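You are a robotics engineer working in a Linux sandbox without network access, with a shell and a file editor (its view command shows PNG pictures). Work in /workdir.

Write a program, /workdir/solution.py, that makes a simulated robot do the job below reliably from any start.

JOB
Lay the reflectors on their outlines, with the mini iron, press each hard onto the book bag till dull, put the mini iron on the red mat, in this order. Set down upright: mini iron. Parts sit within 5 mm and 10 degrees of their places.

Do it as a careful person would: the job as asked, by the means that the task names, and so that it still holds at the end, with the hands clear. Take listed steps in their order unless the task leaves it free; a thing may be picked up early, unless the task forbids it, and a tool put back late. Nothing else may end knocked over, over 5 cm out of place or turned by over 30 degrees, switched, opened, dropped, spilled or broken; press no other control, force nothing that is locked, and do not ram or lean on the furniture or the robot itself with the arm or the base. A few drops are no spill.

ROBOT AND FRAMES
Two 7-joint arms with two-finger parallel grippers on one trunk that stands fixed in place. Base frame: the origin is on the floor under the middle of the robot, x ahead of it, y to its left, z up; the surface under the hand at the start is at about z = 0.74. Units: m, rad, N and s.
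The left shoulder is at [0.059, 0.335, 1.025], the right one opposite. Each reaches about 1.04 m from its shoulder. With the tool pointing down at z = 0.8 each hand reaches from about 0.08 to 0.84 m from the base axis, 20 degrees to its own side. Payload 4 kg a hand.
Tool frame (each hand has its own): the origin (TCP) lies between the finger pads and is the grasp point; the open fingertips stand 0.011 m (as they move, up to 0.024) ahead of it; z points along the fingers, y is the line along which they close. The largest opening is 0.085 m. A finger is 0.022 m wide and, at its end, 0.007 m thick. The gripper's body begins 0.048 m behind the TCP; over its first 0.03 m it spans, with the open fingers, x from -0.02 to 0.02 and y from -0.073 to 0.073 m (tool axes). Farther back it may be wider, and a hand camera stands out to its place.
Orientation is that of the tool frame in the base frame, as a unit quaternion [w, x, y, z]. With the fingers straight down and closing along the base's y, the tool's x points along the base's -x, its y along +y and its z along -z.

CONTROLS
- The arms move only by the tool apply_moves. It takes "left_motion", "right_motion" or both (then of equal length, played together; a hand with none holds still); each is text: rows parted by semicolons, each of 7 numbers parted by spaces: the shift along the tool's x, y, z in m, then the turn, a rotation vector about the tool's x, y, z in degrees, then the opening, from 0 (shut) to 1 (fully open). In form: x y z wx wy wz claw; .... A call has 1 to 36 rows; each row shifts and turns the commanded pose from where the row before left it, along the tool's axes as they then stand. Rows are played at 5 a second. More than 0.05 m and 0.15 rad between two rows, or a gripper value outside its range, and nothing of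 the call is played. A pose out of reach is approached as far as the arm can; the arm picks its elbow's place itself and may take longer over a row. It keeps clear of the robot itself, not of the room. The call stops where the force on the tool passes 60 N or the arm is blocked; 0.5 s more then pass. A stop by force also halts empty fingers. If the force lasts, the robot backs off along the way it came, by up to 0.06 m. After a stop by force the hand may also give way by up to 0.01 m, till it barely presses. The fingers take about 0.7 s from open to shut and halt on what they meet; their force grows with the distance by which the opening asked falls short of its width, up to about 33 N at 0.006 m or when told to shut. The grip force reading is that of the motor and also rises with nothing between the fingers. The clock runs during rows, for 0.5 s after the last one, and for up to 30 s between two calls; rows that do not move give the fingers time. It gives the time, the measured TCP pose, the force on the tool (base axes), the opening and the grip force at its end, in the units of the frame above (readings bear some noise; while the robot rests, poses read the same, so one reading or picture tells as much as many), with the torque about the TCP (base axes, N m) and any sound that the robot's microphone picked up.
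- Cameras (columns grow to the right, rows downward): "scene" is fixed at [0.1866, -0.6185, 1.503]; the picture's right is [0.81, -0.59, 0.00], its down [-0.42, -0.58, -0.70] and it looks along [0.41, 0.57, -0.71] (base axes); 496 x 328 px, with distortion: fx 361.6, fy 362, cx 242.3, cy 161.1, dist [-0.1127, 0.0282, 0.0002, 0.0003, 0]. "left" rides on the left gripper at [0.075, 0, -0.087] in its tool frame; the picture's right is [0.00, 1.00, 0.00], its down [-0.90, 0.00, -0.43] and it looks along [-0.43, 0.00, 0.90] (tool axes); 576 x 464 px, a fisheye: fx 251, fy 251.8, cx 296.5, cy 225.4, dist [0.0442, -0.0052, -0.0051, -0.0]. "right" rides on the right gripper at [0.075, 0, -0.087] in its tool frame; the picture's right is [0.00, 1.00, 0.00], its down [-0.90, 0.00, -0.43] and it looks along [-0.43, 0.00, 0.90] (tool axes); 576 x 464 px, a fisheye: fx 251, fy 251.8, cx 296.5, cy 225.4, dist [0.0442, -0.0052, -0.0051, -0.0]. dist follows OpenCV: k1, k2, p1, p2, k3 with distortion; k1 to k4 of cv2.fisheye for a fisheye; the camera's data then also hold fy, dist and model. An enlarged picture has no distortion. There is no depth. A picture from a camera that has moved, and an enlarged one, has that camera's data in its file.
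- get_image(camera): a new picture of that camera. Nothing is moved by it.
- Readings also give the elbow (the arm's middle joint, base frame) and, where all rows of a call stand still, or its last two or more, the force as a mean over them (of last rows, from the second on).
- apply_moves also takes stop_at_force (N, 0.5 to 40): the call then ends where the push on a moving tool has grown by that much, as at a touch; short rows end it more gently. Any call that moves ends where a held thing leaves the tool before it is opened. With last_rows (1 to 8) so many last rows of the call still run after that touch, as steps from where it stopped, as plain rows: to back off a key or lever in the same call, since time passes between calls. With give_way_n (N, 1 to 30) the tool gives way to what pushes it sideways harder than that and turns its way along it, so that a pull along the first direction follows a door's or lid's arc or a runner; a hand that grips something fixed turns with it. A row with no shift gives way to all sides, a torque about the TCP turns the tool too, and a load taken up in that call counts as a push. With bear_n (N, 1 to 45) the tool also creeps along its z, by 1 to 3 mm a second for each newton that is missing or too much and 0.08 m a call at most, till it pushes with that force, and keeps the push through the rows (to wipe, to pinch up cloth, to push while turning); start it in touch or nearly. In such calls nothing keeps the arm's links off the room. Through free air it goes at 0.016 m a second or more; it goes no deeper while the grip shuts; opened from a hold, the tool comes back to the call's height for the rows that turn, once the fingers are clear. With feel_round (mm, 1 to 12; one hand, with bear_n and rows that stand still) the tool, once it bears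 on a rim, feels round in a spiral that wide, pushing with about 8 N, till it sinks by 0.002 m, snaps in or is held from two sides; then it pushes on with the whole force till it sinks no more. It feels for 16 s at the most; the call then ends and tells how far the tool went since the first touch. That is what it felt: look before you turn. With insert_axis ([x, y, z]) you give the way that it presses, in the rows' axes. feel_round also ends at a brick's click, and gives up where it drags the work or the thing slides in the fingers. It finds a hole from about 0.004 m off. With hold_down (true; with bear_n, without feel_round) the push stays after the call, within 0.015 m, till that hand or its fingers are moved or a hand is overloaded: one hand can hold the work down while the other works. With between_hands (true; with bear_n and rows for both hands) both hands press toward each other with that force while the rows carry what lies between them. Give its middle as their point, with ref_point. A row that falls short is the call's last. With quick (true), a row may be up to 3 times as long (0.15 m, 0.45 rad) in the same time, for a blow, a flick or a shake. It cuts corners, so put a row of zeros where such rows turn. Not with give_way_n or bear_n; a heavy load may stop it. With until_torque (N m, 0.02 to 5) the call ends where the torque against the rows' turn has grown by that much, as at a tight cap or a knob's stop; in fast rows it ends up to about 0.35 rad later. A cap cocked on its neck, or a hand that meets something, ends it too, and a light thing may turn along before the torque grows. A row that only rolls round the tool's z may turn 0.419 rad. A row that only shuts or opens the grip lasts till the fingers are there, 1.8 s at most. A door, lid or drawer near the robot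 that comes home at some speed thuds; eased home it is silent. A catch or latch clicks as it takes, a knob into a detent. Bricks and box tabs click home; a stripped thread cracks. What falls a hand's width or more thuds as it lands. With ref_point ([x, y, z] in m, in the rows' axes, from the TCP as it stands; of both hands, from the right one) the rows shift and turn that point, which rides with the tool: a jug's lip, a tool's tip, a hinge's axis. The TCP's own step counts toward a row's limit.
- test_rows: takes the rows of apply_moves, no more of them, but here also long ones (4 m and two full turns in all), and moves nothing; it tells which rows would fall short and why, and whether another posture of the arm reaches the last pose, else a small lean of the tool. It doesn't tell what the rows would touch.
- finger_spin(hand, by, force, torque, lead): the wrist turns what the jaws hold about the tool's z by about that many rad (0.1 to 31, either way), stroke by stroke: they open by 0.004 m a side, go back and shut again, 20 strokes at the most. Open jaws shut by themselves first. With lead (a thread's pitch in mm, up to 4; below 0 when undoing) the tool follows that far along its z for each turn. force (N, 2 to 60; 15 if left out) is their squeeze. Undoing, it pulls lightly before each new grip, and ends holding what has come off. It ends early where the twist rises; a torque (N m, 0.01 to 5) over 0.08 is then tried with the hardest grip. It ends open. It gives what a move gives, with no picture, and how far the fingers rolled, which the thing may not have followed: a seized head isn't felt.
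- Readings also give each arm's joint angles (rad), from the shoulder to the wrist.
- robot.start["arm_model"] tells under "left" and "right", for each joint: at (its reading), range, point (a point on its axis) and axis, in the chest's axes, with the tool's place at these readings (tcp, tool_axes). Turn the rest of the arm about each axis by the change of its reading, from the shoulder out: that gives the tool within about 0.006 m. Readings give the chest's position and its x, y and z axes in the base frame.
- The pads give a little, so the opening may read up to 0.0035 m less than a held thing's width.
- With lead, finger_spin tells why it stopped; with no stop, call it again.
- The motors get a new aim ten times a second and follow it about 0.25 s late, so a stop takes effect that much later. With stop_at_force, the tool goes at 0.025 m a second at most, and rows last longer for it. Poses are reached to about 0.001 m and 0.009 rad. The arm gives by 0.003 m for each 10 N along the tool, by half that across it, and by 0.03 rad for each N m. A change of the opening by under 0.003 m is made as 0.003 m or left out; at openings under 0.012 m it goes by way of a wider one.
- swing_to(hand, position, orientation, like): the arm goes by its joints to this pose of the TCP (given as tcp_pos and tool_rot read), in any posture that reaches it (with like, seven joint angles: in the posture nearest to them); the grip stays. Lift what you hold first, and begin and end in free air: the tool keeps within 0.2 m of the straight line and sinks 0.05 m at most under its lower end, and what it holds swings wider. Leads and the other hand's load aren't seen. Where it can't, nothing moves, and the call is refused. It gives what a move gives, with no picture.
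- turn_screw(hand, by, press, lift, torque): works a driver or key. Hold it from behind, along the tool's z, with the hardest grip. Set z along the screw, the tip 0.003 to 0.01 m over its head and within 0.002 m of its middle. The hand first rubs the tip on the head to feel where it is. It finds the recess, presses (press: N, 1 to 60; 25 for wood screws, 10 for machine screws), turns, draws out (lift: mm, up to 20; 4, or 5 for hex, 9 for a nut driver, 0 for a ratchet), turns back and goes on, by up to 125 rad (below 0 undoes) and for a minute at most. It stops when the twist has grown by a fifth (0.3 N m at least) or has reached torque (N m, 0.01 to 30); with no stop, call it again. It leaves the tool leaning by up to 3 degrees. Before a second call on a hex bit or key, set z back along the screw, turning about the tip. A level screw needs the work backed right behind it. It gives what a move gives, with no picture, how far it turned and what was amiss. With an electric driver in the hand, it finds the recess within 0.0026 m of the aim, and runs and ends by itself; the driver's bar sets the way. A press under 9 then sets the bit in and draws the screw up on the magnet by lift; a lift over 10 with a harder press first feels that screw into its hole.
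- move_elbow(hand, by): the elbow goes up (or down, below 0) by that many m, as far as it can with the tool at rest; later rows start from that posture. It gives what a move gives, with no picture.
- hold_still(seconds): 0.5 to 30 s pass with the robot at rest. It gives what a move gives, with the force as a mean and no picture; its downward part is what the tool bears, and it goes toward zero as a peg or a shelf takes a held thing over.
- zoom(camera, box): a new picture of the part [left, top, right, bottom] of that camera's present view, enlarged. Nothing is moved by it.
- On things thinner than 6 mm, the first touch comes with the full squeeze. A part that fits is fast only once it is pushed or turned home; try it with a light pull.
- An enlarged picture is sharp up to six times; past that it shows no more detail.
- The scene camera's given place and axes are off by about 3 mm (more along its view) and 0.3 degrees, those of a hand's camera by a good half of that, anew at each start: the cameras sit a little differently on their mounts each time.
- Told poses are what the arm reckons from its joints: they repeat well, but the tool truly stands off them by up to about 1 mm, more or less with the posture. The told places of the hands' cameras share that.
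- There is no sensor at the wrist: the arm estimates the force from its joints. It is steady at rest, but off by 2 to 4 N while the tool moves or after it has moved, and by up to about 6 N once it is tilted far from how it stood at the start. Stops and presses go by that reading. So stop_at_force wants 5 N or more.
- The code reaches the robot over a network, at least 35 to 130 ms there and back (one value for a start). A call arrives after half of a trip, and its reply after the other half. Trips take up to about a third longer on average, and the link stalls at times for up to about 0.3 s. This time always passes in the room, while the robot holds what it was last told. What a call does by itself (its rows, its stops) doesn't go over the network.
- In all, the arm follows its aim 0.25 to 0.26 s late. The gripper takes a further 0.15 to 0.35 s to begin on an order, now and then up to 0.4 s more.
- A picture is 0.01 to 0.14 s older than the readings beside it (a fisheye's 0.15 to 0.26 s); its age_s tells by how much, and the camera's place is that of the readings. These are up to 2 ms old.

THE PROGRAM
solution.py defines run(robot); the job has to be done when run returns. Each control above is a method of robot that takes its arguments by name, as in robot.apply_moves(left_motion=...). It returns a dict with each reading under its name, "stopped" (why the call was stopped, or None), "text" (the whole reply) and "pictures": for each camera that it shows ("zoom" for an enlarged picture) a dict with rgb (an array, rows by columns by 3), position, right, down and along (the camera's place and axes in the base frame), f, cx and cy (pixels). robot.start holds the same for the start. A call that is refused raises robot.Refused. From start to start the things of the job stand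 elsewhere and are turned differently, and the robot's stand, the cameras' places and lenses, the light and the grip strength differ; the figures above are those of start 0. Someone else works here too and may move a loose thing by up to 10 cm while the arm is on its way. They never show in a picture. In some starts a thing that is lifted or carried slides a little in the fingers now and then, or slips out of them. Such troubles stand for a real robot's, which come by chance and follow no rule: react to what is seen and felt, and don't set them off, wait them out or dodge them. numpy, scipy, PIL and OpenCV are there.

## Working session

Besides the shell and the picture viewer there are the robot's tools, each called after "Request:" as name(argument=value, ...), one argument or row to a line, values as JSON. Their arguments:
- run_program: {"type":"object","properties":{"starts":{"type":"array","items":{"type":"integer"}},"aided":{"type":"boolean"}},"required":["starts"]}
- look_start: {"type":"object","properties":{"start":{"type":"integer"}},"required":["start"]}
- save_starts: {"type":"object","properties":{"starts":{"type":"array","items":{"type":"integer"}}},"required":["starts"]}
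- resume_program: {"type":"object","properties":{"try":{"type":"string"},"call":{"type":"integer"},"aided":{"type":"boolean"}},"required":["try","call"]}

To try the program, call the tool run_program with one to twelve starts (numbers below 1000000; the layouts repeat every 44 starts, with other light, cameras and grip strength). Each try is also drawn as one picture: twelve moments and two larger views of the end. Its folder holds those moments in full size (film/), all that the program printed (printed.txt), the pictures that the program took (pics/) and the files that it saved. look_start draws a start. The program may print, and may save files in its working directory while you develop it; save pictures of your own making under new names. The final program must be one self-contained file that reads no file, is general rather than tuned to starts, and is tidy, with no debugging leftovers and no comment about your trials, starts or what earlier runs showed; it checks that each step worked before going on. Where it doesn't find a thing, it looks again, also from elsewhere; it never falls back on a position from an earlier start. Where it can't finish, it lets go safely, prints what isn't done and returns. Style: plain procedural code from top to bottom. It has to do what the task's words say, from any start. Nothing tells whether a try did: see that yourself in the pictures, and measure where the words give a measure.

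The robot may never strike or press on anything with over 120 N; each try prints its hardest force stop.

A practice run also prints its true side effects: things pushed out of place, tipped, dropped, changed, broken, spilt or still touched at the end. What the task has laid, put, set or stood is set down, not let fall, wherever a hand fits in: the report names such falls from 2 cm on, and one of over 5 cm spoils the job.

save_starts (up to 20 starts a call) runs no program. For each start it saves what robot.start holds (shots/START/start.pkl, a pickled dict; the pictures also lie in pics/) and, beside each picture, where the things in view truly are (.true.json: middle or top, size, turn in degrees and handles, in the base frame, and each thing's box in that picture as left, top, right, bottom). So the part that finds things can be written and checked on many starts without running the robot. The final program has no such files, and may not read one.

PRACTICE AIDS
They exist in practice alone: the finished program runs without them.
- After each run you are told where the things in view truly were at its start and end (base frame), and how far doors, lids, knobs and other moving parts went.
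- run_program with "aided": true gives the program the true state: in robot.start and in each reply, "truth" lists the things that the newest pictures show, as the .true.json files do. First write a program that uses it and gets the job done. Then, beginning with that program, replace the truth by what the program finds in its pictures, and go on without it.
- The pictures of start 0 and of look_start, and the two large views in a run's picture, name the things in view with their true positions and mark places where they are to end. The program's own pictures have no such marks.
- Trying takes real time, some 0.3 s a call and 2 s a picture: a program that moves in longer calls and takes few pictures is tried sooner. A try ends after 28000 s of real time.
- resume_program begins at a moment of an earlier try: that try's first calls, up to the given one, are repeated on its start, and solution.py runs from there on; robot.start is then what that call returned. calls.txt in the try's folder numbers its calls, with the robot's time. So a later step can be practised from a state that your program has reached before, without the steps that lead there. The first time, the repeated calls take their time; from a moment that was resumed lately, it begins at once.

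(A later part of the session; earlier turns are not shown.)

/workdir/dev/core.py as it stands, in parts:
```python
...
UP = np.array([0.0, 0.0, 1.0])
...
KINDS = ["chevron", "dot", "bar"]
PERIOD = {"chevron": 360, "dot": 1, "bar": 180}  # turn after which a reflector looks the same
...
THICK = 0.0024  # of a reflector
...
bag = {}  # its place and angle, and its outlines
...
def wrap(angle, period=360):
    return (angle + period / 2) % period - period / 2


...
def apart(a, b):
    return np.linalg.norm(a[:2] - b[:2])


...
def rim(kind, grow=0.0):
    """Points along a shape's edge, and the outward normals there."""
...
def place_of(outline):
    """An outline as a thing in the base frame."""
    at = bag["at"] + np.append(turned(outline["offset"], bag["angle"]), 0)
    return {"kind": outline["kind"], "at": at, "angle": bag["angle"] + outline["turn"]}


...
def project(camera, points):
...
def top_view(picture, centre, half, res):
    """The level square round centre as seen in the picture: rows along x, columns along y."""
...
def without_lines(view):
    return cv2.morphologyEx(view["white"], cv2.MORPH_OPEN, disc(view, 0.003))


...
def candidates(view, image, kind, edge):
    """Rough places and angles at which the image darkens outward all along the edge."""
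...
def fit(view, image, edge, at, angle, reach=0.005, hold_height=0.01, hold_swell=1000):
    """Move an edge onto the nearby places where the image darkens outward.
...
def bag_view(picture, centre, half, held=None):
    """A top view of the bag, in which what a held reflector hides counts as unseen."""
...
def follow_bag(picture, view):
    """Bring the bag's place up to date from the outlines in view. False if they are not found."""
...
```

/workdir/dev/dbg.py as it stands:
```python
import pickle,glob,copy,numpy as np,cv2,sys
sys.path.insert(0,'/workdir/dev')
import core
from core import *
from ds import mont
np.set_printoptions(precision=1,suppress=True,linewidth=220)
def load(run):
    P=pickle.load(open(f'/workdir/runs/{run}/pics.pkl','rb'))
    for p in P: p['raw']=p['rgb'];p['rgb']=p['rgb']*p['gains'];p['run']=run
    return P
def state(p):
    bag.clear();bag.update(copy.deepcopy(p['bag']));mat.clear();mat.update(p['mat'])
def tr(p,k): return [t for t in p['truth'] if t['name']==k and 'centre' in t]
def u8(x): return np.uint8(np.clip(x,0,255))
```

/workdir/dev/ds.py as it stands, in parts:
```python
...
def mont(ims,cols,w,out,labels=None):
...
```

```bash
cd /workdir; sed -n 195,335p runs/017_start103/log.txt | grep -v 'judge' | sed 's/ q \[[^]]*\]//' | cut -c1-230
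```

```text
    < follow_bag True <bag [ 0.5891 -0.0279  0.7662] 89.9 lllllooo>[]
    # 107 t=216.6 apply left [0.5373, -0.0968, 0.8037] o 0.0319 F [-0.2, 1.5, -0.8]  
  < bring True 
  > let_go [, left, 0.7662]
    # 108 t=218.4 apply left [0.5375, -0.0975, 0.7885] o 0.0319 F [0.0, 1.1, 2.5] {'stop_at_force': 6} stopped in row 6 (left hand): the force on the tool changed by as much as was asked; the commanded pose now li
    # 109 t=220.5 apply left [0.5373, -0.097, 0.7882] o 0.044 F [-0.6, 0.1, 0.7]  
    # 110 t=221.7 apply left [0.5375, -0.0971, 0.8188] o 0.044 F [0.8, 1.4, 0.1]  
  < let_go True 
  # 111 t=223.6 apply left [0.5385, -0.0525, 0.8796] o 0.0851 F [0.6, 0.0, 2.2]  
  # 112 zoom {'camera': 'left', 'box': [178, 0, 410, 231]} pic 21 lay
  < follow_bag True <bag [ 0.5889 -0.0286  0.7659] 89.9 lllllooo>[]
< lay None 
> lay [, <bar [0.6966 0.2658 0.7612] -0.2 m1.00>, <O bar [ 0.539 -0.029] open t0 p0 miss 0.0 shine 0.00>, [left, 0, 0, 0]]
  > pick_up [, left, <bar [0.6966 0.2658 0.7612] -0.2 m1.00>, 0, 0]
    # 113 t=229.2 apply left [0.6592, 0.2656, 0.8801] o 0.0465 F [0.6, 1.2, -0.8]  
    # 114 t=230.5 apply left [0.6583, 0.2658, 0.8151] o 0.0465 F [-0.5, 2.6, 0.4]  
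    # 115 zoom {'camera': 'left', 'box': [200, 76, 395, 272]} pic 22 pick_up
    < find_again <bar [0.6979 0.2661 0.7605] -0.7 m1.00> <bar [0.6966 0.2658 0.7612] -0.2 m1.00>
    # 116 t=231.9 apply left [0.6698, 0.267, 0.7965] o 0.0465 F [-0.5, -1.2, 2.9]  
    # 117 t=234.5 apply left [0.6707, 0.2668, 0.7705] o 0.0465 F [-0.6, -0.6, 2.2] {'stop_at_force': 6} stopped in row 10 (left hand): the force on the tool changed by as much as was asked; the commanded pose now l
    # 118 t=239.7 apply left [0.6717, 0.2654, 0.7722] o 0.0319 F [0.0, 0.9, 7.5] {'bear_n': 8} 
    # 119 t=241.8 apply left [0.6697, 0.2666, 0.8033] o 0.0319 F [-0.1, -0.2, 0.8]  
  < pick_up True 
  > bring [, left, <O bar [ 0.539 -0.029] open t1 p0 miss 0.0 shine 0.00>, 0]
    # 120 t=246.6 apply left [0.541, 0.242, 0.8028] o 0.0319 F [-0.2, 0.2, 1.7]  
    # 121 t=248.4 apply left [0.5405, 0.0859, 0.8027] o 0.0252 F [-0.5, 0.6, 1.1]  stopped in row 7 (left hand): the held thing left the tool; the commanded pose is now the measured one
  < bring False 
  > let_go [, left, 0.74]
    # 122 t=250.6 apply left [0.5402, 0.0855, 0.8028] o 0.044 F [0.3, 0.8, 1.4]  
    # 123 t=251.7 apply left [0.54, 0.0854, 0.8335] o 0.044 F [-0.2, 0.0, 2.1]  
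  < let_go False 
  > search [, [0.54   0.0854 0.8335]]
    # 124 t=253.6 apply left [0.5403, 0.0855, 0.8792] o 0.0851 F [1.4, -0.3, 1.5]  
    # 125 t=257.9 apply left [0.5304, -0.029, 0.9722] o 0.0851 F [0.9, 2.0, 1.1]  
    # 126 zoom {'camera': 'left', 'box': [154, 0, 438, 283]} pic 23 look_down
    < follow_bag True <bag [ 0.5867 -0.0282  0.7657] 89.8 lllllloo>[]
    < note_spare None [<bar [ 0.5431 -0.1058  0.7909] 89.6 m0.78>, <bar [0.6964 0.3334 0.7619] -0.2 m1.00>]
  < search None 
< lay None 
> lay [, <bar [ 0.5431 -0.1058  0.7909] 89.6 m0.78>, <O bar [ 0.537 -0.029] open t1 p0 miss 0.0 shine 0.00>, [left, 0, 180, 180]]
  > pick_up [, left, <bar [ 0.5431 -0.1058  0.7909] 89.6 m0.78>, 0, 180]
    # 127 t=263.1 apply left [0.5442, -0.0669, 0.88] o 0.0465 F [-0.1, 0.9, 1.3]  
    # 128 t=264.2 apply left [0.5425, -0.0675, 0.8447] o 0.0465 F [1.3, -0.5, 0.5]  
    # 129 zoom {'camera': 'left', 'box': [198, 76, 394, 272]} pic 24 pick_up
    < find_again <bar [ 0.5395 -0.11    0.7679] 89.2 m0.60> <bar [ 0.5431 -0.1058  0.7909] 89.6 m0.78>
    # 130 t=265.7 apply left [0.5409, -0.0831, 0.804] o 0.0465 F [1.0, -0.3, 2.0]  
    # 131 t=267.8 apply left [0.5406, -0.0827, 0.7864] o 0.0465 F [-0.1, 0.4, 2.5] {'stop_at_force': 6} stopped in row 7 (left hand): the force on the tool changed by as much as was asked; the commanded pose now li
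    # 132 t=270.9 apply left [0.5408, -0.0835, 0.7884] o 0.0319 F [-0.5, 0.2, 6.9] {'bear_n': 8} 
    # 133 t=272.3 apply left [0.5407, -0.0821, 0.802] o 0.0319 F [0.0, -0.4, 0.2]  
  < pick_up True 
  > bring [, left, <O bar [ 0.537 -0.029] open t2 p0 miss 0.0 shine 0.00>, 180]
    # 134 t=274.3 apply left [0.5409, 0.022, 0.8041] o 0.0319 F [1.0, 0.8, -0.9]  
    # 135 t=275.4 apply left [0.5374, 0.0225, 0.8041] o 0.0319 F [0.8, -0.2, -1.0]  
    # 136 zoom {'camera': 'left', 'box': [129, 0, 469, 340]} pic 25 bring
    < check_hold None <bar [ 0.5387 -0.0181  0.7833] 88.2 m0.00>[ 0.0406 -0.0015  0.0209]
    < follow_bag True <bag [ 0.5889 -0.0288  0.7663] 89.8 lllllloo>[]
    # 137 t=277.1 apply left [0.5366, 0.0104, 0.8042] o 0.0216 F [0.5, 1.8, 1.9]  stopped in row 3 (left hand): the held thing left the tool; the commanded pose is now the measured one
  < bring False 
  > let_go [, left, 0.74]
    # 138 t=279.3 apply left [0.5367, 0.0104, 0.8043] o 0.0445 F [0.4, 1.8, 1.9]  
    # 139 t=280.4 apply left [0.5364, 0.0103, 0.8344] o 0.0445 F [-0.1, 0.0, 0.1]  
  < let_go False 
  > search [, [0.5364 0.0103 0.8344]]
    # 140 t=281.8 apply left [0.5366, 0.0106, 0.88] o 0.0851 F [0.8, 0.9, 0.4]  
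    # 141 t=285.9 apply left [0.5294, -0.0292, 0.9727] o 0.0851 F [-1.0, 0.6, 0.2]  
    # 142 zoom {'camera': 'left', 'box': [156, 0, 439, 283]} pic 26 look_down
    < follow_bag True <bag [ 0.5865 -0.0278  0.7653] 89.8 lllllloo>[]
    < note_spare None [<bar [0.6964 0.3334 0.7619] -0.2 m1.00>]
    # 143 t=289.5 apply left [0.5284, 0.2724, 0.9712] o 0.0851 F [0.0, 0.8, 1.1]  
    # 144 zoom {'camera': 'left', 'box': [155, 0, 438, 283]} pic 27 look_down
    < note_spare None [<bar [0.6979 0.3328 0.7619] -0.8 m1.00>, <bar [0.542  0.1667 0.7571] 89.7 m0.90>]
  < search None 
< lay None 
> lay [, <bar [0.542  0.1667 0.7571] 89.7 m0.90>, <O bar [ 0.536 -0.124] open t1 p0 miss 1.1 shine 1.47>, [left, 0, 180, 180]]
  > pick_up [, left, <bar [0.542  0.1667 0.7571] 89.7 m0.90>, 0, 180]
    # 145 t=294.4 apply left [0.5414, 0.2046, 0.8796] o 0.0459 F [0.8, 0.8, 2.4]  
    # 146 t=295.7 apply left [0.5421, 0.2047, 0.8112] o 0.0459 F [0.3, -0.2, 2.1]  
    # 147 zoom {'camera': 'left', 'box': [200, 77, 395, 272]} pic 28 pick_up
    < find_again <bar [0.5444 0.1673 0.7517] 89.8 m0.88> <bar [0.542  0.1667 0.7571] 89.7 m0.90>
    # 148 t=297.1 apply left [0.5455, 0.1948, 0.7877] o 0.0459 F [-0.3, 1.4, 1.1]  
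    # 149 t=299.0 apply left [0.5455, 0.1949, 0.7716] o 0.0465 F [0.5, 0.7, 3.8] {'stop_at_force': 6} stopped in row 7 (left hand): the force on the tool changed by as much as was asked; the commanded pose now li
    # 150 t=303.7 apply left [0.544, 0.1947, 0.7759] o 0.0255 F [-3.6, 0.5, 3.0] {'bear_n': 8} stopped in row 11 (left hand): the held thing left the tool; the commanded pose is now the measured one
    # 151 t=306.4 apply left [0.5443, 0.1947, 0.773] o 0.026 F [-2.6, -0.1, 5.3] {'bear_n': 8} stopped in row 3 (left hand): the held thing left the tool; the commanded pose is now the measured one
    # 152 t=307.4 apply left [0.5444, 0.1947, 0.773] o 0.0263 F [-3.4, 0.9, 7.7] {'bear_n': 8} 
    # 153 t=309.3 apply left [0.5461, 0.1954, 0.8051] o 0.0252 F [0.7, 0.6, 0.7]  
  < pick_up False 
  > let_go [, left, 0.74]
    # 154 t=311.7 apply left [0.5461, 0.1954, 0.8052] o 0.044 F [0.8, 0.6, 0.7]  
    # 155 t=312.9 apply left [0.5457, 0.1952, 0.8353] o 0.044 F [0.6, -0.2, 1.0]  
  < let_go False 
  > search [, [0.5457 0.1952 0.8353]]
    # 156 t=314.2 apply left [0.5452, 0.1951, 0.8796] o 0.0851 F [0.2, 0.6, 1.2]  
    # 157 t=319.1 apply left [0.5275, -0.0274, 0.9726] o 0.0851 F [1.1, 0.1, 1.6]  
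    # 158 zoom {'camera': 'left', 'box': [155, 0, 437, 282]} pic 29 look_down
    < follow_bag True <bag [ 0.5868 -0.028   0.7657] 89.8 lllllolo>[]
    < note_spare None [<bar [0.6979 0.3328 0.7619] -0.8 m1.00>]
    # 159 t=322.1 apply left [0.4859, 0.1955, 0.9723] o 0.0851 F [0.0, -0.4, -0.4]  
    # 160 zoom {'camera': 'left', 'box': [155, 0, 438, 282]} pic 30 look_down
    < note_spare None [<bar [0.6984 0.3321 0.7621] -0.8 m1.00>, <chevron [0.6108 0.0399 0.7949] 269.5 m0.88>, <bar [0.5508 0.1679 0.7473] 89.8 m0.87>]
  < search None 
< lay None 
> lay [, <bar [0.5508 0.1679 0.7473] 89.8 m0.87>, <O bar [ 0.536 -0.124] open t2 p0 miss 1.1 shine 1.47>, [right, 0, 0, 0]]
  > pick_up [, right, <bar [0.5508 0.1679 0.7473] 89.8 m0.87>, 0, 0]
    # 161 t=327.3 apply left [0.4195, 0.3792, 0.981] o 0.0851 F [0.6, -0.9, 0.7]  
    # 162 t=331.0 apply right [0.5499, 0.1302, 0.8796] o 0.0465 F [1.8, 1.6, 0.6]  
    # 163 t=332.4 apply right [0.5508, 0.1299, 0.8012] o 0.0465 F [1.8, 0.6, 1.1]  
    # 164 zoom {'camera': 'right', 'box': [197, 76, 393, 272]} pic 31 pick_up
    < find_again <bar [0.5511 0.1665 0.7551] 90.2 m0.90> <bar [0.5508 0.1679 0.7473] 89.8 m0.87>
    # 165 t=333.8 apply right [0.5522, 0.1385, 0.7915] o 0.0465 F [0.6, 1.4, -0.3]  
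    # 166 t=335.9 apply right [0.5524, 0.1384, 0.7704] o 0.0465 F [1.4, 1.2, 0.5] {'stop_at_force': 6} stopped in row 8 (right hand): the force on the tool changed by as much as was asked; the commanded pose now l
    # 167 t=342.6 apply right [0.5528, 0.1391, 0.7719] o 0.0344 F [1.3, -0.6, -1.1] {'bear_n': 8} stopped in row 5 (right hand): the held thing left the tool; the commanded pose is now the measured one
    # 168 t=348.9 apply right [0.5534, 0.1402, 0.772] o 0.0319 F [-1.6, -0.1, 7.5] {'bear_n': 8} 
    # 169 t=351.1 apply right [0.5527, 0.1391, 0.8011] o 0.0319 F [0.3, 1.4, -2.2]  
  < pick_up True 
  > bring [, right, <O bar [ 0.536 -0.124] open t3 p0 miss 1.1 shine 1.47>, 0]
    # 170 t=354.7 apply right [0.5513, -0.1753, 0.804] o 0.0319 F [0.9, 0.6, -1.4]  
```

```bash
cd /workdir; sed -n 258,345p runs/017_start111/log.txt | sed 's/ q \[[^]]*\]//' | cut -c1-230
```

```text
  > let_go [, left, 0.7674]
    # 141 t=266.7 apply left [0.5379, 0.0364, 0.7882] o 0.0321 F [0.7, 2.1, 0.5] {'stop_at_force': 6} stopped in row 7 (left hand): the force on the tool changed by as much as was asked; the commanded pose now li
    # 142 t=268.9 apply left [0.5379, 0.0363, 0.7883] o 0.0441 F [0.8, 1.9, 0.2]  
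    # 143 t=270.1 apply left [0.5378, 0.0365, 0.819] o 0.0441 F [-0.9, 0.0, 0.3]  
  < let_go True 
  # 144 t=272.0 apply left [0.5374, -0.0088, 0.8794] o 0.0852 F [-1.7, 0.8, 0.1]  
  # 145 zoom {'camera': 'left', 'box': [177, 0, 410, 232]} pic 28 lay
  < follow_bag True <bag [ 0.5849 -0.0306  0.7676] 90.2 llllllol>[]
  < judge <bar [0.5366 0.0626 0.77  ] 90.2 m1.00> <O bar [0.535 0.064] laid t1 p0 miss 2.2 shine 1.67>
< lay None 
> search []
  # 146 t=276.4 apply left [0.5255, -0.0308, 0.9745] o 0.0852 F [-1.6, 0.7, 0.7]  
  # 147 zoom {'camera': 'left', 'box': [156, 0, 438, 282]} pic 29 look_down
  < follow_bag True <bag [ 0.5865 -0.0288  0.7687] 90.2 llllllll>[]
  < judge <chevron [ 0.6159 -0.0843  0.7711] 269.8 m0.80> <O chevron [ 0.616 -0.082] laid t1 p0 miss 1.9 shine 1.66>
  < judge <chevron [ 0.6175 -0.0292  0.7711] 271.7 m0.94> <O chevron [ 0.616 -0.028] laid t1 p0 miss 1.9 shine 1.70>
  < judge <chevron [0.6185 0.0263 0.7711] 270.4 m0.90> <O chevron [0.616 0.027] laid t1 p0 miss 2.7 shine 1.67>
  < judge <dot [0.6167 0.0866 0.7711] 90.2 m0.70> <O dot [0.616 0.086] laid t1 p0 miss 1.2 shine 1.51>
  < judge <dot [ 0.6171 -0.1432  0.7711] 90.2 m0.78> <O dot [ 0.616 -0.142] laid t1 p0 miss 1.4 shine 1.51>
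  < judge <bar [ 0.539  -0.0303  0.7711] 90.0 m0.96> <O bar [ 0.537 -0.028] laid t1 p0 miss 3.1 shine 1.54>
  < judge <bar [0.5389 0.0668 0.7711] 90.2 m1.00> <O bar [0.536 0.066] laid t1 p0 miss 2.6 shine 1.55>
  < judge <bar [ 0.5373 -0.1257  0.7711] 90.1 m0.87> <O bar [ 0.537 -0.122] open t1 p0 miss 3.4 shine 1.50>
  < note_spare None [<bar [ 0.5417 -0.1175  0.7851] 90.2 m0.87>]
< search None 
> lay [, <bar [ 0.5417 -0.1175  0.7851] 90.2 m0.87>, <O bar [ 0.537 -0.122] open t1 p0 miss 3.4 shine 1.50>, [left, 0, 180, 180]]
  > pick_up [, left, <bar [ 0.5417 -0.1175  0.7851] 90.2 m0.87>, 0, 180]
    # 148 t=281.5 apply left [0.5424, -0.0799, 0.8803] o 0.0465 F [-2.1, 1.9, 1.2]  
    # 149 t=282.9 apply left [0.541, -0.0795, 0.8386] o 0.0465 F [-0.7, 1.1, 0.0]  
    # 150 zoom {'camera': 'left', 'box': [197, 77, 393, 273]} pic 30 pick_up
    < find_again <bar [ 0.5395 -0.1239  0.7678] 90.5 m0.88> <bar [ 0.5417 -0.1175  0.7851] 90.2 m0.87>
    # 151 t=284.5 apply left [0.5397, -0.0959, 0.8039] o 0.0465 F [1.1, 0.6, 0.7]  
    # 152 t=286.6 apply left [0.5401, -0.0962, 0.7865] o 0.0465 F [0.6, 0.3, 0.5] {'stop_at_force': 6} stopped in row 7 (left hand): the force on the tool changed by as much as was asked; the commanded pose now li
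    # 153 t=289.4 apply left [0.5395, -0.0966, 0.7882] o 0.0336 F [0.5, 0.5, -0.4] {'bear_n': 8} stopped in row 8 (left hand): the held thing left the tool; the commanded pose is now the measured one
    # 154 t=291.5 apply left [0.5403, -0.0978, 0.7883] o 0.0321 F [-2.1, 3.1, 8.6] {'bear_n': 8} 
    # 155 t=293.1 apply left [0.5396, -0.097, 0.8052] o 0.0321 F [-0.3, -0.7, -1.4]  
  < pick_up True 
  > bring [, left, <O bar [ 0.537 -0.122] open t2 p0 miss 3.4 shine 1.50>, 180]
    # 156 t=294.5 apply left [0.5397, -0.0717, 0.8066] o 0.0321 F [-0.8, 0.9, 0.2]  
    # 157 t=295.7 apply left [0.5385, -0.071, 0.8066] o 0.0321 F [-0.5, 1.2, -1.4]  
    # 158 zoom {'camera': 'left', 'box': [130, 0, 470, 340]} pic 31 bring
    < check_hold None <bar [ 0.5409 -0.0986  0.7861] 90.8 m0.00>[ 0.0276 -0.0022  0.0206]
    < follow_bag True <bag [ 0.5885 -0.0305  0.7668] 90.2 lllllllo>[]
    # 159 t=297.3 apply left [0.5364, -0.0955, 0.8044] o 0.0321 F [-0.6, 1.7, -0.8]  
  < bring True 
  > let_go [, left, 0.7668]
    # 160 t=299.2 apply left [0.5374, -0.0972, 0.7913] o 0.024 F [-0.5, 0.6, 3.8] {'stop_at_force': 6} stopped in row 6 (left hand): the force on the tool changed by as much as was asked; the commanded pose now li
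    # 161 t=302.2 apply left [0.537, -0.0969, 0.791] o 0.0435 F [-1.2, -0.5, 1.6]  
    # 162 t=303.4 apply left [0.5363, -0.096, 0.8188] o 0.0441 F [-0.5, -0.3, -1.7]  
  < let_go False 
  > search [, [ 0.5363 -0.096   0.8188]]
    # 163 t=304.8 apply left [0.5365, -0.0966, 0.88] o 0.0852 F [0.0, 1.2, -1.7]  
    # 164 t=309.0 apply left [0.5299, -0.0303, 0.9735] o 0.0852 F [0.3, 1.9, 0.0]  
    # 165 zoom {'camera': 'left', 'box': [155, 0, 438, 282]} pic 32 look_down
    < follow_bag True <bag [ 0.5866 -0.0288  0.7689] 90.1 lllllllo>[]
    < judge <chevron [ 0.616  -0.0844  0.7713] 269.7 m0.80> <O chevron [ 0.616 -0.082] laid t1 p0 miss 2.0 shine 1.66>
    < judge <chevron [ 0.6176 -0.0293  0.7713] 271.5 m0.92> <O chevron [ 0.616 -0.028] laid t1 p0 miss 2.0 shine 1.69>
    < judge <chevron [0.6188 0.0263 0.7713] 270.4 m0.90> <O chevron [0.616 0.027] laid t1 p0 miss 2.7 shine 1.66>
    < judge <dot [0.6171 0.0865 0.7713] 90.1 m0.70> <O dot [0.616 0.086] laid t1 p0 miss 1.3 shine 1.53>
    < judge <dot [ 0.6171 -0.1433  0.7713] 90.1 m0.80> <O dot [ 0.616 -0.142] laid t1 p0 miss 1.4 shine 1.52>
    < judge <bar [ 0.5373 -0.03    0.7713] 87.0 m0.68> <O bar [ 0.537 -0.028] laid t1 p0 miss 1.9 shine 1.51>
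    < judge <bar [0.5391 0.0668 0.7713] 90.1 m1.00> <O bar [0.537 0.066] laid t1 p0 miss 2.6 shine 1.54>
    < judge <bar [ 0.5423 -0.1236  0.7713] 89.9 m1.00> <O bar [ 0.537 -0.122] open t2 p0 miss 5.5 shine 1.58>
    < note_spare None [<bar [ 0.5425 -0.1232  0.7724] 89.9 m1.00>]
  < search None 
< lay None 
> lay [, <bar [ 0.5425 -0.1232  0.7724] 89.9 m1.00>, <O bar [ 0.537 -0.122] open t2 p0 miss 5.5 shine 1.58>, [right, 0, 0, 0]]
  > pick_up [, right, <bar [ 0.5425 -0.1232  0.7724] 89.9 m1.00>, 0, 0]
    # 166 t=315.9 apply left [0.4188, 0.3794, 0.9794] o 0.0852 F [-2.6, 0.7, -0.8]  
    # 167 t=318.3 apply right [0.5421, -0.1607, 0.8808] o 0.0465 F [1.1, -0.1, 0.4]  
    # 168 t=319.7 apply right [0.5428, -0.161, 0.826] o 0.0465 F [0.4, -0.1, 1.7]  
    # 169 zoom {'camera': 'right', 'box': [197, 76, 393, 272]} pic 33 pick_up
    < find_again <bar [ 0.544  -0.1269  0.7674] 89.7 m1.00> <bar [ 0.5425 -0.1232  0.7724] 89.9 m1.00>
    # 170 t=321.1 apply right [0.5437, -0.1551, 0.8035] o 0.0465 F [-0.5, 0.8, 1.8]  
    # 171 t=322.9 apply right [0.5436, -0.1555, 0.7865] o 0.0465 F [0.4, 0.5, 2.5] {'stop_at_force': 6} stopped in row 6 (right hand): the force on the tool changed by as much as was asked; the commanded pose now l
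    # 172 t=326.4 apply right [0.5441, -0.1547, 0.7883] o 0.0321 F [-1.9, -0.8, 7.9] {'bear_n': 8} 
    # 173 t=328.0 apply right [0.5438, -0.1556, 0.8078] o 0.0321 F [-0.2, -0.3, -1.7]  
  < pick_up True 
  > bring [, right, <O bar [ 0.537 -0.122] open t3 p0 miss 5.5 shine 1.58>, 0]
    # 174 t=329.1 apply right [0.5437, -0.1749, 0.8066] o 0.0321 F [0.6, 1.0, 0.0]  
    # 175 t=330.3 apply right [0.5372, -0.175, 0.8063] o 0.0321 F [1.2, 0.2, 1.0]  
    # 176 zoom {'camera': 'right', 'box': [126, 0, 466, 340]} pic 34 bring
    < check_hold None <bar [ 0.5386 -0.1461  0.7853] 89.9 m0.00>[0.0288 0.0016 0.0211]
    < follow_bag True <bag [ 0.5887 -0.0322  0.7668] 90.0 lllllllo>[]
    # 177 t=331.8 apply right [0.5377, -0.1551, 0.8052] o 0.0321 F [1.0, -0.4, 0.7]  
  < bring True 
  > let_go [, right, 0.7668]
    # 178 t=333.7 apply right [0.5376, -0.1542, 0.7887] o 0.0321 F [0.8, 0.6, 1.4] {'stop_at_force': 6} stopped in row 7 (right hand): the force on the tool changed by as much as was asked; the commanded pose now l
    # 179 t=336.1 apply right [0.5377, -0.1542, 0.7887] o 0.0441 F [1.1, 0.5, 0.7]  
```

```bash
cd /workdir/dev; cat ds.py ev2.py; cat > t8.py <<'E'
from dbg import *
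P=load('017_start103')
ims=[u8(P[i]['rgb']) for i in (21,23,24,26,27,30)]
ims=[cv2.resize(i,(560,560)) for i in ims]
im=np.vstack([np.hstack(ims[:3]),np.hstack(ims[3:])])
cv2.imwrite('a.png',im[...,::-1])
E
python t8.py; sed -n 195,335p ../runs/017_start103/log.txt | grep 'judge <bar' | cut -c1-200
```

```text
import pickle,numpy as np,cv2,glob
def pics(s,run='013'): return pickle.load(open(f'/workdir/runs/{run}_start{s}/pics.pkl','rb'))
STARTS=[2,3,4,5,6,7,9,12,16,20]
def mont(ims,cols,w,out,labels=None):
    ims=[cv2.resize(i,(w,int(round(i.shape[0]*w/i.shape[1]))),interpolation=cv2.INTER_CUBIC if i.shape[1]<w else cv2.INTER_AREA) for i in ims]
    ims=[np.dstack([i]*3) if i.ndim==2 else i for i in ims]
    if labels:
        for i,f in zip(ims,labels): cv2.putText(i,str(f),(3,14),0,0.5,(255,255,0),1)
    rows=[]
    for r in range(0,len(ims),cols):
        g=ims[r:r+cols];h=max(i.shape[0] for i in g)
        row=np.zeros((h,w*cols,3),np.uint8)
        for k,i in enumerate(g): row[:i.shape[0],k*w:k*w+w]=i
        rows.append(row)
    cv2.imwrite(out,np.vstack(rows)[...,::-1])
import sys,glob,re,numpy as np
np.set_printoptions(precision=1,suppress=True,linewidth=220,sign=' ',floatmode='fixed')
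V=lambda s:np.array([float(x) for x in re.findall(r'-?\d+\.?\d*',s)])
for d in sorted(glob.glob(f'/workdir/runs/{sys.argv[1]}_start*'),key=lambda d:int(d.split('start')[-1])):
    T=open(d+'/log.txt').read();out=[]
    fin={}
    for m in re.finditer(r'< judge <\w+ \[(.*?)\] .*?<O (\w+) \[(.*?)\] (\w+) t\d+ p(\d+) miss ([\d.]+)',T): fin[m[2],round(V(m[3])[1]/0.02)]=m
    for b in T.split('> lay ')[1:]:
        b=b.split('< lay')[0];h=re.search(r'\[(left|right), (-?\d+), (\d+), (\d+)\]',b)
        c=re.search(r'< check_hold None <(\w+) \[(.*?)\].*?\(\[(.*?)\], (\S+), (\d+)',b);j=re.search(r'< judge <\w+ \[(.*?)\] .*?<O \w+ \[(.*?)\] (\w+) t\d+ p\d+ miss ([\d.]+).*?\(\[(.*?)\]',b)
        f=re.search(r'< follow_bag True <bag \[(.*?)\].*?\(\[(.*?)\]',b)
        if not(c and j and f): continue
        bias=V(f[1])-V(f[2])-[-0.017,0,0.009]
        e=(V(c[2])-V(c[3])-bias-[0,0,0.0012])*1000
        out.append(f"{c[1][0]}{h[1][0]}{int(h[2]):2d} tilt{c[5]} see{e} miss{j[4]} {(V(j[1])[:2]-V(j[2]))*1000}")
    print(d[-7:]);print('  '+'\n  '.join(o for o in out))
  < judge <bar [ 0.5392 -0.1246  0.7683] 89.3 m0.94> <O bar [ 0.539 -0.125] laid t1 p0 miss 0.7 shine 1.70>
    < judge <bar [ 0.5369 -0.1253  0.7681] 86.5 m0.59> <O bar [ 0.536 -0.124] laid t1 p0 miss 1.1 shine 1.47>
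    < judge <bar [ 0.5356 -0.0305  0.7677] 91.9 m0.79> <O bar [ 0.536 -0.029] laid t2 p0 miss 2.1 shine 1.47>
    < judge <bar [ 0.5356 -0.0307  0.7681] 91.7 m0.79> <O bar [ 0.537 -0.029] laid t2 p0 miss 2.2 shine 1.48>
```

View /workdir/dev/a.png

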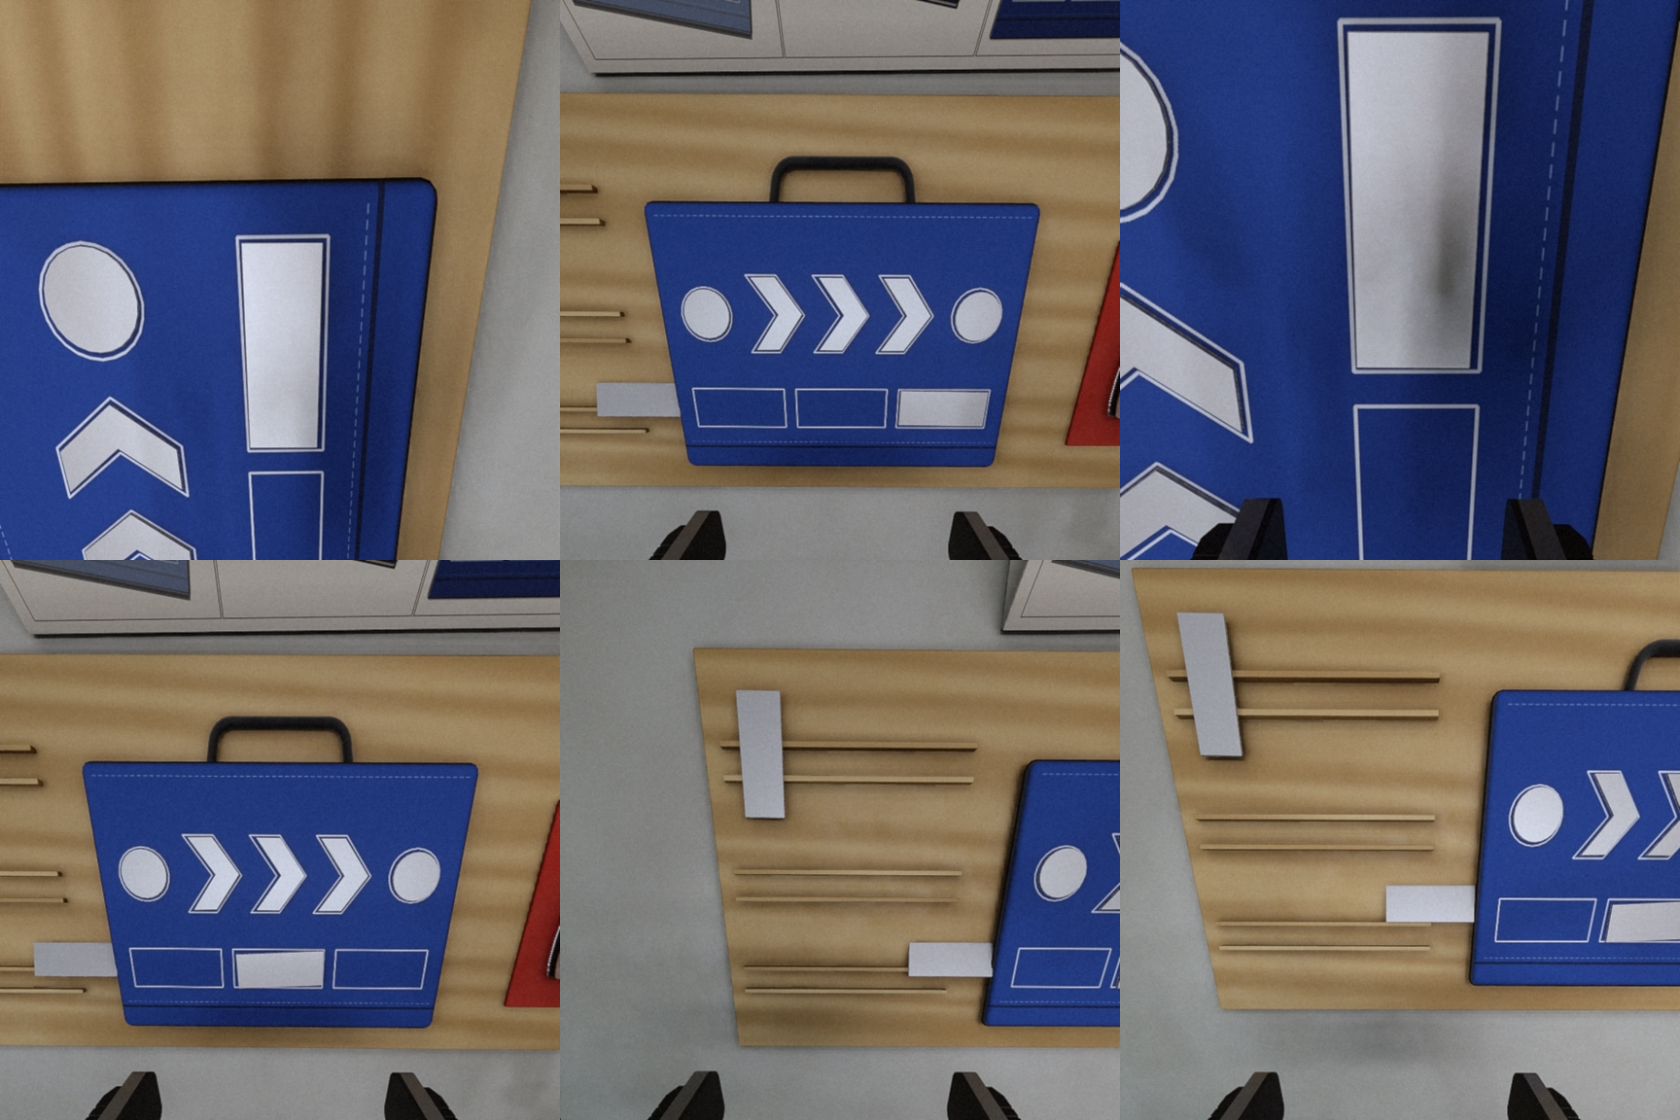

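```bash
cd /workdir/dev; cat > t8.py <<'E'
from dbg import *
np.set_printoptions(precision=4)
for run,i,c,half in (('017_start103',23,None,0.19),('017_start103',24,np.array([0.5431,-0.1058,0.7909]),0.07),('017_start111',29,None,0.19)):
    p=load(run)[i];state(p)
    if c is None: c=bag['at']
    view=top_view(p,c,half,0.0015);image=without_lines(view)
    print(run,i,p['position'])
    for at,angle in candidates(view,image,'bar',rim('bar')):
        v=top_view(p,at,0.055,0.0003)
        f=fit(v,without_lines(v),rim('bar'),at,angle,0.006,0.01,1000)
        print('  ',at,angle,'->',f['at'],round(f['angle'],1),round(f['match'],2), ''.join('x' if h else '.' for h in f['hits']))
p=load('017_start103')[23];state(p)
v=top_view(p,np.array([0.537,-0.12,0.766]),0.06,0.0003)
view=top_view(p,np.array([0.537,-0.12,0.766]),0.06,0.0015)
mont([u8(v['white']),u8(without_lines(v)),u8(without_lines(view))],3,500,'a.png')
E
python t8.py
```

```text
017_start103 23 [ 0.597  -0.0284  1.0659]
   [ 0.5354 -0.1241  0.7659] 90.0 -> [ 0.539  -0.1225  0.7767] 88.1 0.72 xxxxxxxxxxxxxxxxxxx......xxxxxxxxxxxxxxxxxxxxx.............xxxxxxxxx
   [ 0.7109 -0.1256  0.7659] 90.0 -> [ 0.7168 -0.126   0.7527] 90.1 0.53 xxxxxxxxxxxxxxxxxxxxxxxxx...............xxxx...x..x.....x....x..xxx.
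   [ 0.5339 -0.1061  0.7659] 90.0 -> [ 0.5431 -0.1058  0.7909] 89.6 0.78 ...xxxxxxxxxxxxxxxxxxxxxx.........xxxxxxxxxxxxxxxxxxxxxx...xxxxxxxxx
   [ 0.5399 -0.1076  0.7659] 84.0 -> [ 0.5432 -0.1058  0.7914] 89.5 0.78 ...xxxxxxxxxxxxxxxxxxxxxx.........xxxxxxxxxxxxxxxxxxxxxx...xxxxxxxxx
   [ 0.7529 -0.1481  0.7659] 90.0 -> [ 0.762  -0.1538  0.7516] 90.4 0.5 xxxx..xxxx.......x................xxxxxxxxxxxxxxxxxxxxxxxxx.........
   [ 0.7544 -0.1301  0.7659] 90.0 -> [ 0.7651 -0.1368  0.746 ] 90.4 0.51 x.xxx.xx..x.xx.x..................xxxxxxxxxxxxxxxxxxxxxxxxx.........
   [0.7484 0.0904 0.7659] 90.0 -> [0.7311 0.0764 0.8015] 90.5 0.53 xx.xxx.xx...xx..xx................xxxxxxxxxxxxxxxxxxxxxxxxx.........
   [ 0.7544 -0.1616  0.7659] 90.0 -> [ 0.7415 -0.1521  0.7873] 90.2 0.54 x.......x..xx.xxxxxx.xx...........xxxxxxxxxxxxxxxxxxxxxxxxx.........
   [ 0.7169 -0.0326  0.7659] 90.0 -> [ 0.6941 -0.026   0.8213] 89.7 0.53 xxxxxxxxxxxxxxxxxxxxxxxxx.xxx.......xxx.xxx......x.......x..........
   [ 0.7544 -0.1136  0.7659] 90.0 -> [ 0.7656 -0.1196  0.7447] 90.4 0.56 .xx...x.xxx.xx..x.xx.x.x..........xxxxxxxxxxxxxxxxxxxxxxxxx.........
017_start103 24 [ 0.5423 -0.142   0.9322]
   [ 0.5406 -0.1203  0.7909] 90.0 -> [ 0.5395 -0.1104  0.7682] 89.2 0.62 x..xxxxxxxxxxxxxxxxxxxxxx.........xxxxxxxxxxxxxx.x.............xxxx.
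   [ 0.5406 -0.1083  0.7909] 90.0 -> [ 0.5409 -0.0986  0.779 ] 89.2 0.53 x.......xxxxxxxxxxxxxxxxx............xxxxxxxxxxxxx...xx.x.x.....x...
   [ 0.5406 -0.0423  0.7909] 90.0 -> [ 0.5399 -0.0473  0.7992] 89.7 0.35 ...........xxxxx.xxxxxxxxxx.x.x...x.xxx.xx...x......................
   [ 0.5586 -0.0723  0.7909] 90.0 -> [ 0.5565 -0.0753  0.8056] 90.1 0.21 ......x...x.xxx.x....x......................x.....xxxxxx............
   [ 0.5601 -0.0858  0.7909] 90.0 -> [ 0.557  -0.0898  0.8067] 91.4 0.22 ..x..xx.xx.xx....xx.x..................................xxxx...x.....
017_start111 29 [ 0.5917 -0.0307  1.0681]
   [0.5374 0.0689 0.7676] 90.0 -> [0.542  0.0593 0.7885] 90.2 1.0 xxxxxxxxxxxxxxxxxxxxxxxxxxxxxxxxxxxxxxxxxxxxxxxxxxxxxxxxxxxxxxxxxxxx
   [ 0.5389 -0.0286  0.7676] 90.0 -> [ 0.5421 -0.0282  0.7885] 90.1 1.0 xxxxxxxxxxxxxxxxxxxxxxxxxxxxxxxxxxxxxxxxxxxxxxxxxxxxxxxxxxxxxxxxxxxx
   [ 0.5374 -0.1231  0.7676] 90.0 -> [ 0.5417 -0.1175  0.7851] 90.2 0.87 xxxxxxxxxxxxxxxxxxxxxxxxxxxxxxxxxxxxxxxxxxxxxxxxxxxxxxxxxxx.........
   [ 0.7099 -0.1201  0.7676] 90.0 -> [ 0.7178 -0.1249  0.7478] 90.4 0.49 xxxxxxxxxxxxxxxxxxxxxxxxx.................x...xx.x..........x...xxx.
   [0.7429 0.0569 0.7676] 90.0 -> [0.7235 0.0453 0.8073] 90.1 0.46 ......x......x.xxx....x...........xxxxxxxxxxxxxxxxxxxxxxxxx.........
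   [0.7429 0.0734 0.7676] 90.0 -> [0.7283 0.0626 0.7988] 90.3 0.44 ...x.....x.x..x.x.................xxxxxxxxxxxxxxxxxxxxxxxxx.........
   [ 0.7534 -0.1201  0.7676] 90.0 -> [ 0.7447 -0.1157  0.7845] 90.0 0.54 .x.....xxx.xxx.x.....x..x.......x.xxxxxxxxxxxxxxxxxxxxxxxxx.x.......
   [0.7444 0.1019 0.7676] 90.0 -> [0.7419 0.0988 0.7746] 90.1 0.46 ...x.xx....xx..x..................xxxxxxxxxxxxxxxxxxxxxxxxx.........
   [ 0.7429 -0.0286  0.7676] 90.0 -> [ 0.711  -0.0291  0.8299] 90.1 0.68 ..xxxxxxxxxxxxxxxxxxxxx...........xxxxxxxxxxxxxxxxxxxxxxxxx.........
   [ 0.7429 -0.0151  0.7676] 90.0 -> [ 0.711  -0.0184  0.8299] 90.2 0.66 .....xxxxxxxxxxxxxxxxxxxx.........xxxxxxxxxxxxxxxxxxxxxxxxx.........
```

View /workdir/dev/a.png

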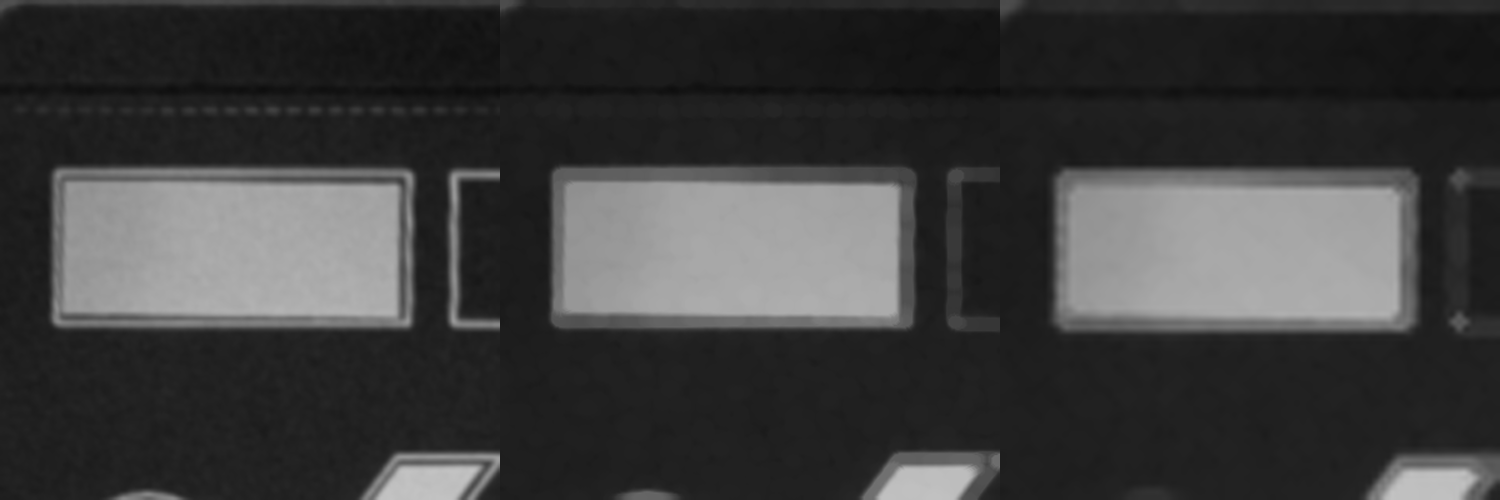

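```bash
cd /workdir/dev; cat > t9.py <<'E'
from dbg import *
import core,sys,os
np.set_printoptions(precision=1)
runs=[os.path.basename(d) for d in sorted(glob.glob('/workdir/runs/01[567]_start*'))]
def fitp(p,place,power):
    at=place['at']+THICK*UP
    view=top_view(p,at,0.055,0.0003)
    im=without_lines(view)
    f=fit(view,np.float32(im**power),rim(place['kind']),at,place['angle'],0.006,1000,1)
    return f
OFF={'chevron':[(0.013,y) for y in(-0.055,0,0.055)],'dot':[(0.013,y) for y in(-0.115,0.115)],'bar':[(-0.067,y) for y in(-0.095,0,0.095)]}
res=[]
for run in runs:
    P=load(run)
    for i,p in enumerate(P):
        if p['tag'] not in('look_down','lay') or not p['bag']: continue
        state(p)
        # is bag centred in this picture
        c=bag['at']
        if p['tag']=='look_down':
            u,v=project(p,c)
            if abs(u-p['rgb'].shape[1]/2)>60 or abs(v-p['rgb'].shape[0]/2)>80: continue
            if not follow_bag(p,bag_view(p,c,0.19)): continue
        else: continue
        for o in bag['outlines']:
            if o['state']=='open': continue
            place=place_of(o)
            true=None
            if p['truth'] and tr(p,'book bag'):
                b=tr(p,'book bag')[0]
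                ts=tr(p,'reflective '+o['kind'])
                if ts:
                    t=min(ts,key=lambda t:apart(np.array(t['centre']),place['at']))
                    goals=[np.array(b['centre'][:2])+np.array(x) for x in OFF[o['kind']]]
                    g=min(goals,key=lambda g:np.linalg.norm(g-t['centre'][:2]))
                    true=(np.array(t['centre'][:2])-g)*1000, wrap(t['yaw']-(-90 if o['kind']=='chevron' else 90),PERIOD[o['kind']]), b['yaw']
            row=dict(run=run,i=i,kind=o['kind'],pr=o['presses'],true=true)
            for power in (1,2,3):
                f=fitp(p,place,power)
                row[power]=((f['at']-place['at'])[:2]*1000,wrap(f['angle']-place['angle'],PERIOD[o['kind']]),f['match'])
            res.append(row)
pickle.dump(res,open('res.pkl','wb'))
for pr in (0,1):
  for kind in KINDS:
    R=[r for r in res if r['kind']==kind and bool(r['pr'])==pr]
    for power in (1,2,3):
        m=np.array([np.linalg.norm(r[power][0]) for r in R]);a=np.array([abs(r[power][1]) for r in R]);q=np.array([r[power][2] for r in R])
        T=[r for r in R if r['true']]
        e=np.array([r[power][0]-r['true'][0] for r in T])
        print(pr,kind,power,len(R),f"miss mean {m.mean():.2f} max {m.max():.1f} ang mean {a.mean():.2f} max {a.max():.1f} match mean {q.mean():.2f} min {q.min():.2f} | err mean {e.mean(0)} sd {e.std(0)} max {abs(e).max(0)}")
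print([r['true'] for r in res if r['true']][:10])
E
python t9.py
```

```text
0 chevron 1 87 miss mean 1.42 max 2.8 ang mean 0.75 max 2.6 match mean 0.91 min 0.70 | err mean [ 0.1 -0. ] sd [0.4 0.7] max [0.8 1.9]
0 chevron 2 87 miss mean 0.85 max 2.0 ang mean 0.48 max 2.0 match mean 0.97 min 0.82 | err mean [-0.   0.1] sd [0.4 0.3] max [0.8 0.7]
0 chevron 3 87 miss mean 0.85 max 2.1 ang mean 0.46 max 1.8 match mean 0.99 min 0.90 | err mean [-0.   0.1] sd [0.4 0.3] max [0.7 0.7]
0 dot 1 58 miss mean 1.37 max 2.4 ang mean 0.00 max 0.0 match mean 0.79 min 0.68 | err mean [-0.2 -0.2] sd [0.6 0.5] max [1. 1.]
0 dot 2 58 miss mean 1.18 max 2.3 ang mean 0.00 max 0.0 match mean 0.88 min 0.68 | err mean [-0.1 -0.2] sd [0.4 0.4] max [0.9 1. ]
0 dot 3 58 miss mean 0.99 max 2.2 ang mean 0.00 max 0.0 match mean 0.92 min 0.75 | err mean [-0.2 -0.1] sd [0.3 0.3] max [0.7 0.6]
0 bar 1 76 miss mean 1.49 max 3.4 ang mean 0.53 max 3.3 match mean 0.93 min 0.59 | err mean [-0.2 -0.3] sd [0.8 0.9] max [1.4 1.9]
0 bar 2 76 miss mean 1.05 max 2.9 ang mean 0.33 max 2.9 match mean 0.97 min 0.63 | err mean [-0.1 -0.3] sd [0.6 0.7] max [1.4 1.8]
0 bar 3 76 miss mean 0.89 max 2.1 ang mean 0.33 max 2.9 match mean 0.98 min 0.87 | err mean [-0.  -0.2] sd [0.3 0.5] max [0.5 1.5]
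1 chevron 1 63 miss mean 1.98 max 3.4 ang mean 0.74 max 3.1 match mean 0.86 min 0.60 | err mean [0.2 0.1] sd [0.8 1. ] max [2.1 2. ]
1 chevron 2 63 miss mean 2.15 max 3.4 ang mean 0.99 max 4.0 match mean 0.84 min 0.56 | err mean [ 0.5 -0. ] sd [0.7 0.9] max [2.1 2.1]
1 chevron 3 63 miss mean 2.04 max 3.5 ang mean 0.90 max 3.6 match mean 0.87 min 0.72 | err mean [ 0.4 -0.2] sd [0.6 0.8] max [1.5 2.2]
1 dot 1 42 miss mean 1.67 max 2.7 ang mean 0.00 max 0.0 match mean 0.77 min 0.60 | err mean [ 0.  -0.2] sd [1.  0.7] max [2.  1.3]
1 dot 2 42 miss mean 1.73 max 2.6 ang mean 0.00 max 0.0 match mean 0.75 min 0.62 | err mean [-0.1 -0.1] sd [0.9 0.7] max [1.9 1.5]
1 dot 3 42 miss mean 1.74 max 2.7 ang mean 0.00 max 0.0 match mean 0.75 min 0.57 | err mean [-0.  -0.1] sd [1.  0.7] max [2.  1.3]
1 bar 1 63 miss mean 1.67 max 3.3 ang mean 0.27 max 4.1 match mean 0.98 min 0.57 | err mean [ 0.1 -0.1] sd [1.4 1.3] max [2.5 2.3]
1 bar 2 63 miss mean 1.58 max 3.9 ang mean 0.43 max 4.1 match mean 0.96 min 0.60 | err mean [-0.2  0.2] sd [1.1 1.3] max [2.5 2.6]
1 bar 3 63 miss mean 1.64 max 4.6 ang mean 0.50 max 4.3 match mean 0.94 min 0.50 | err mean [-0.1 -0.1] sd [1.  1.2] max [1.7 2.6]
[(array([0., 0.]), 0.0, -90.0), (array([ 0., -1.]), 0.0, -90.0), (array([-1.,  0.]), 0.0, -90.0), (array([2., 1.]), 0.0, -90.0), (array([-1., -1.]), 0.0, -90.0), (array([0., 0.]), -90.0, -90.0), (array([1., 0.]), -90.0, -90.0), (array([1., 0.]), -90.0, -90.0), (array([0., 1.]), 0.0, -90.0), (array([0., 0.]), 0.0, -90.0)]
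```

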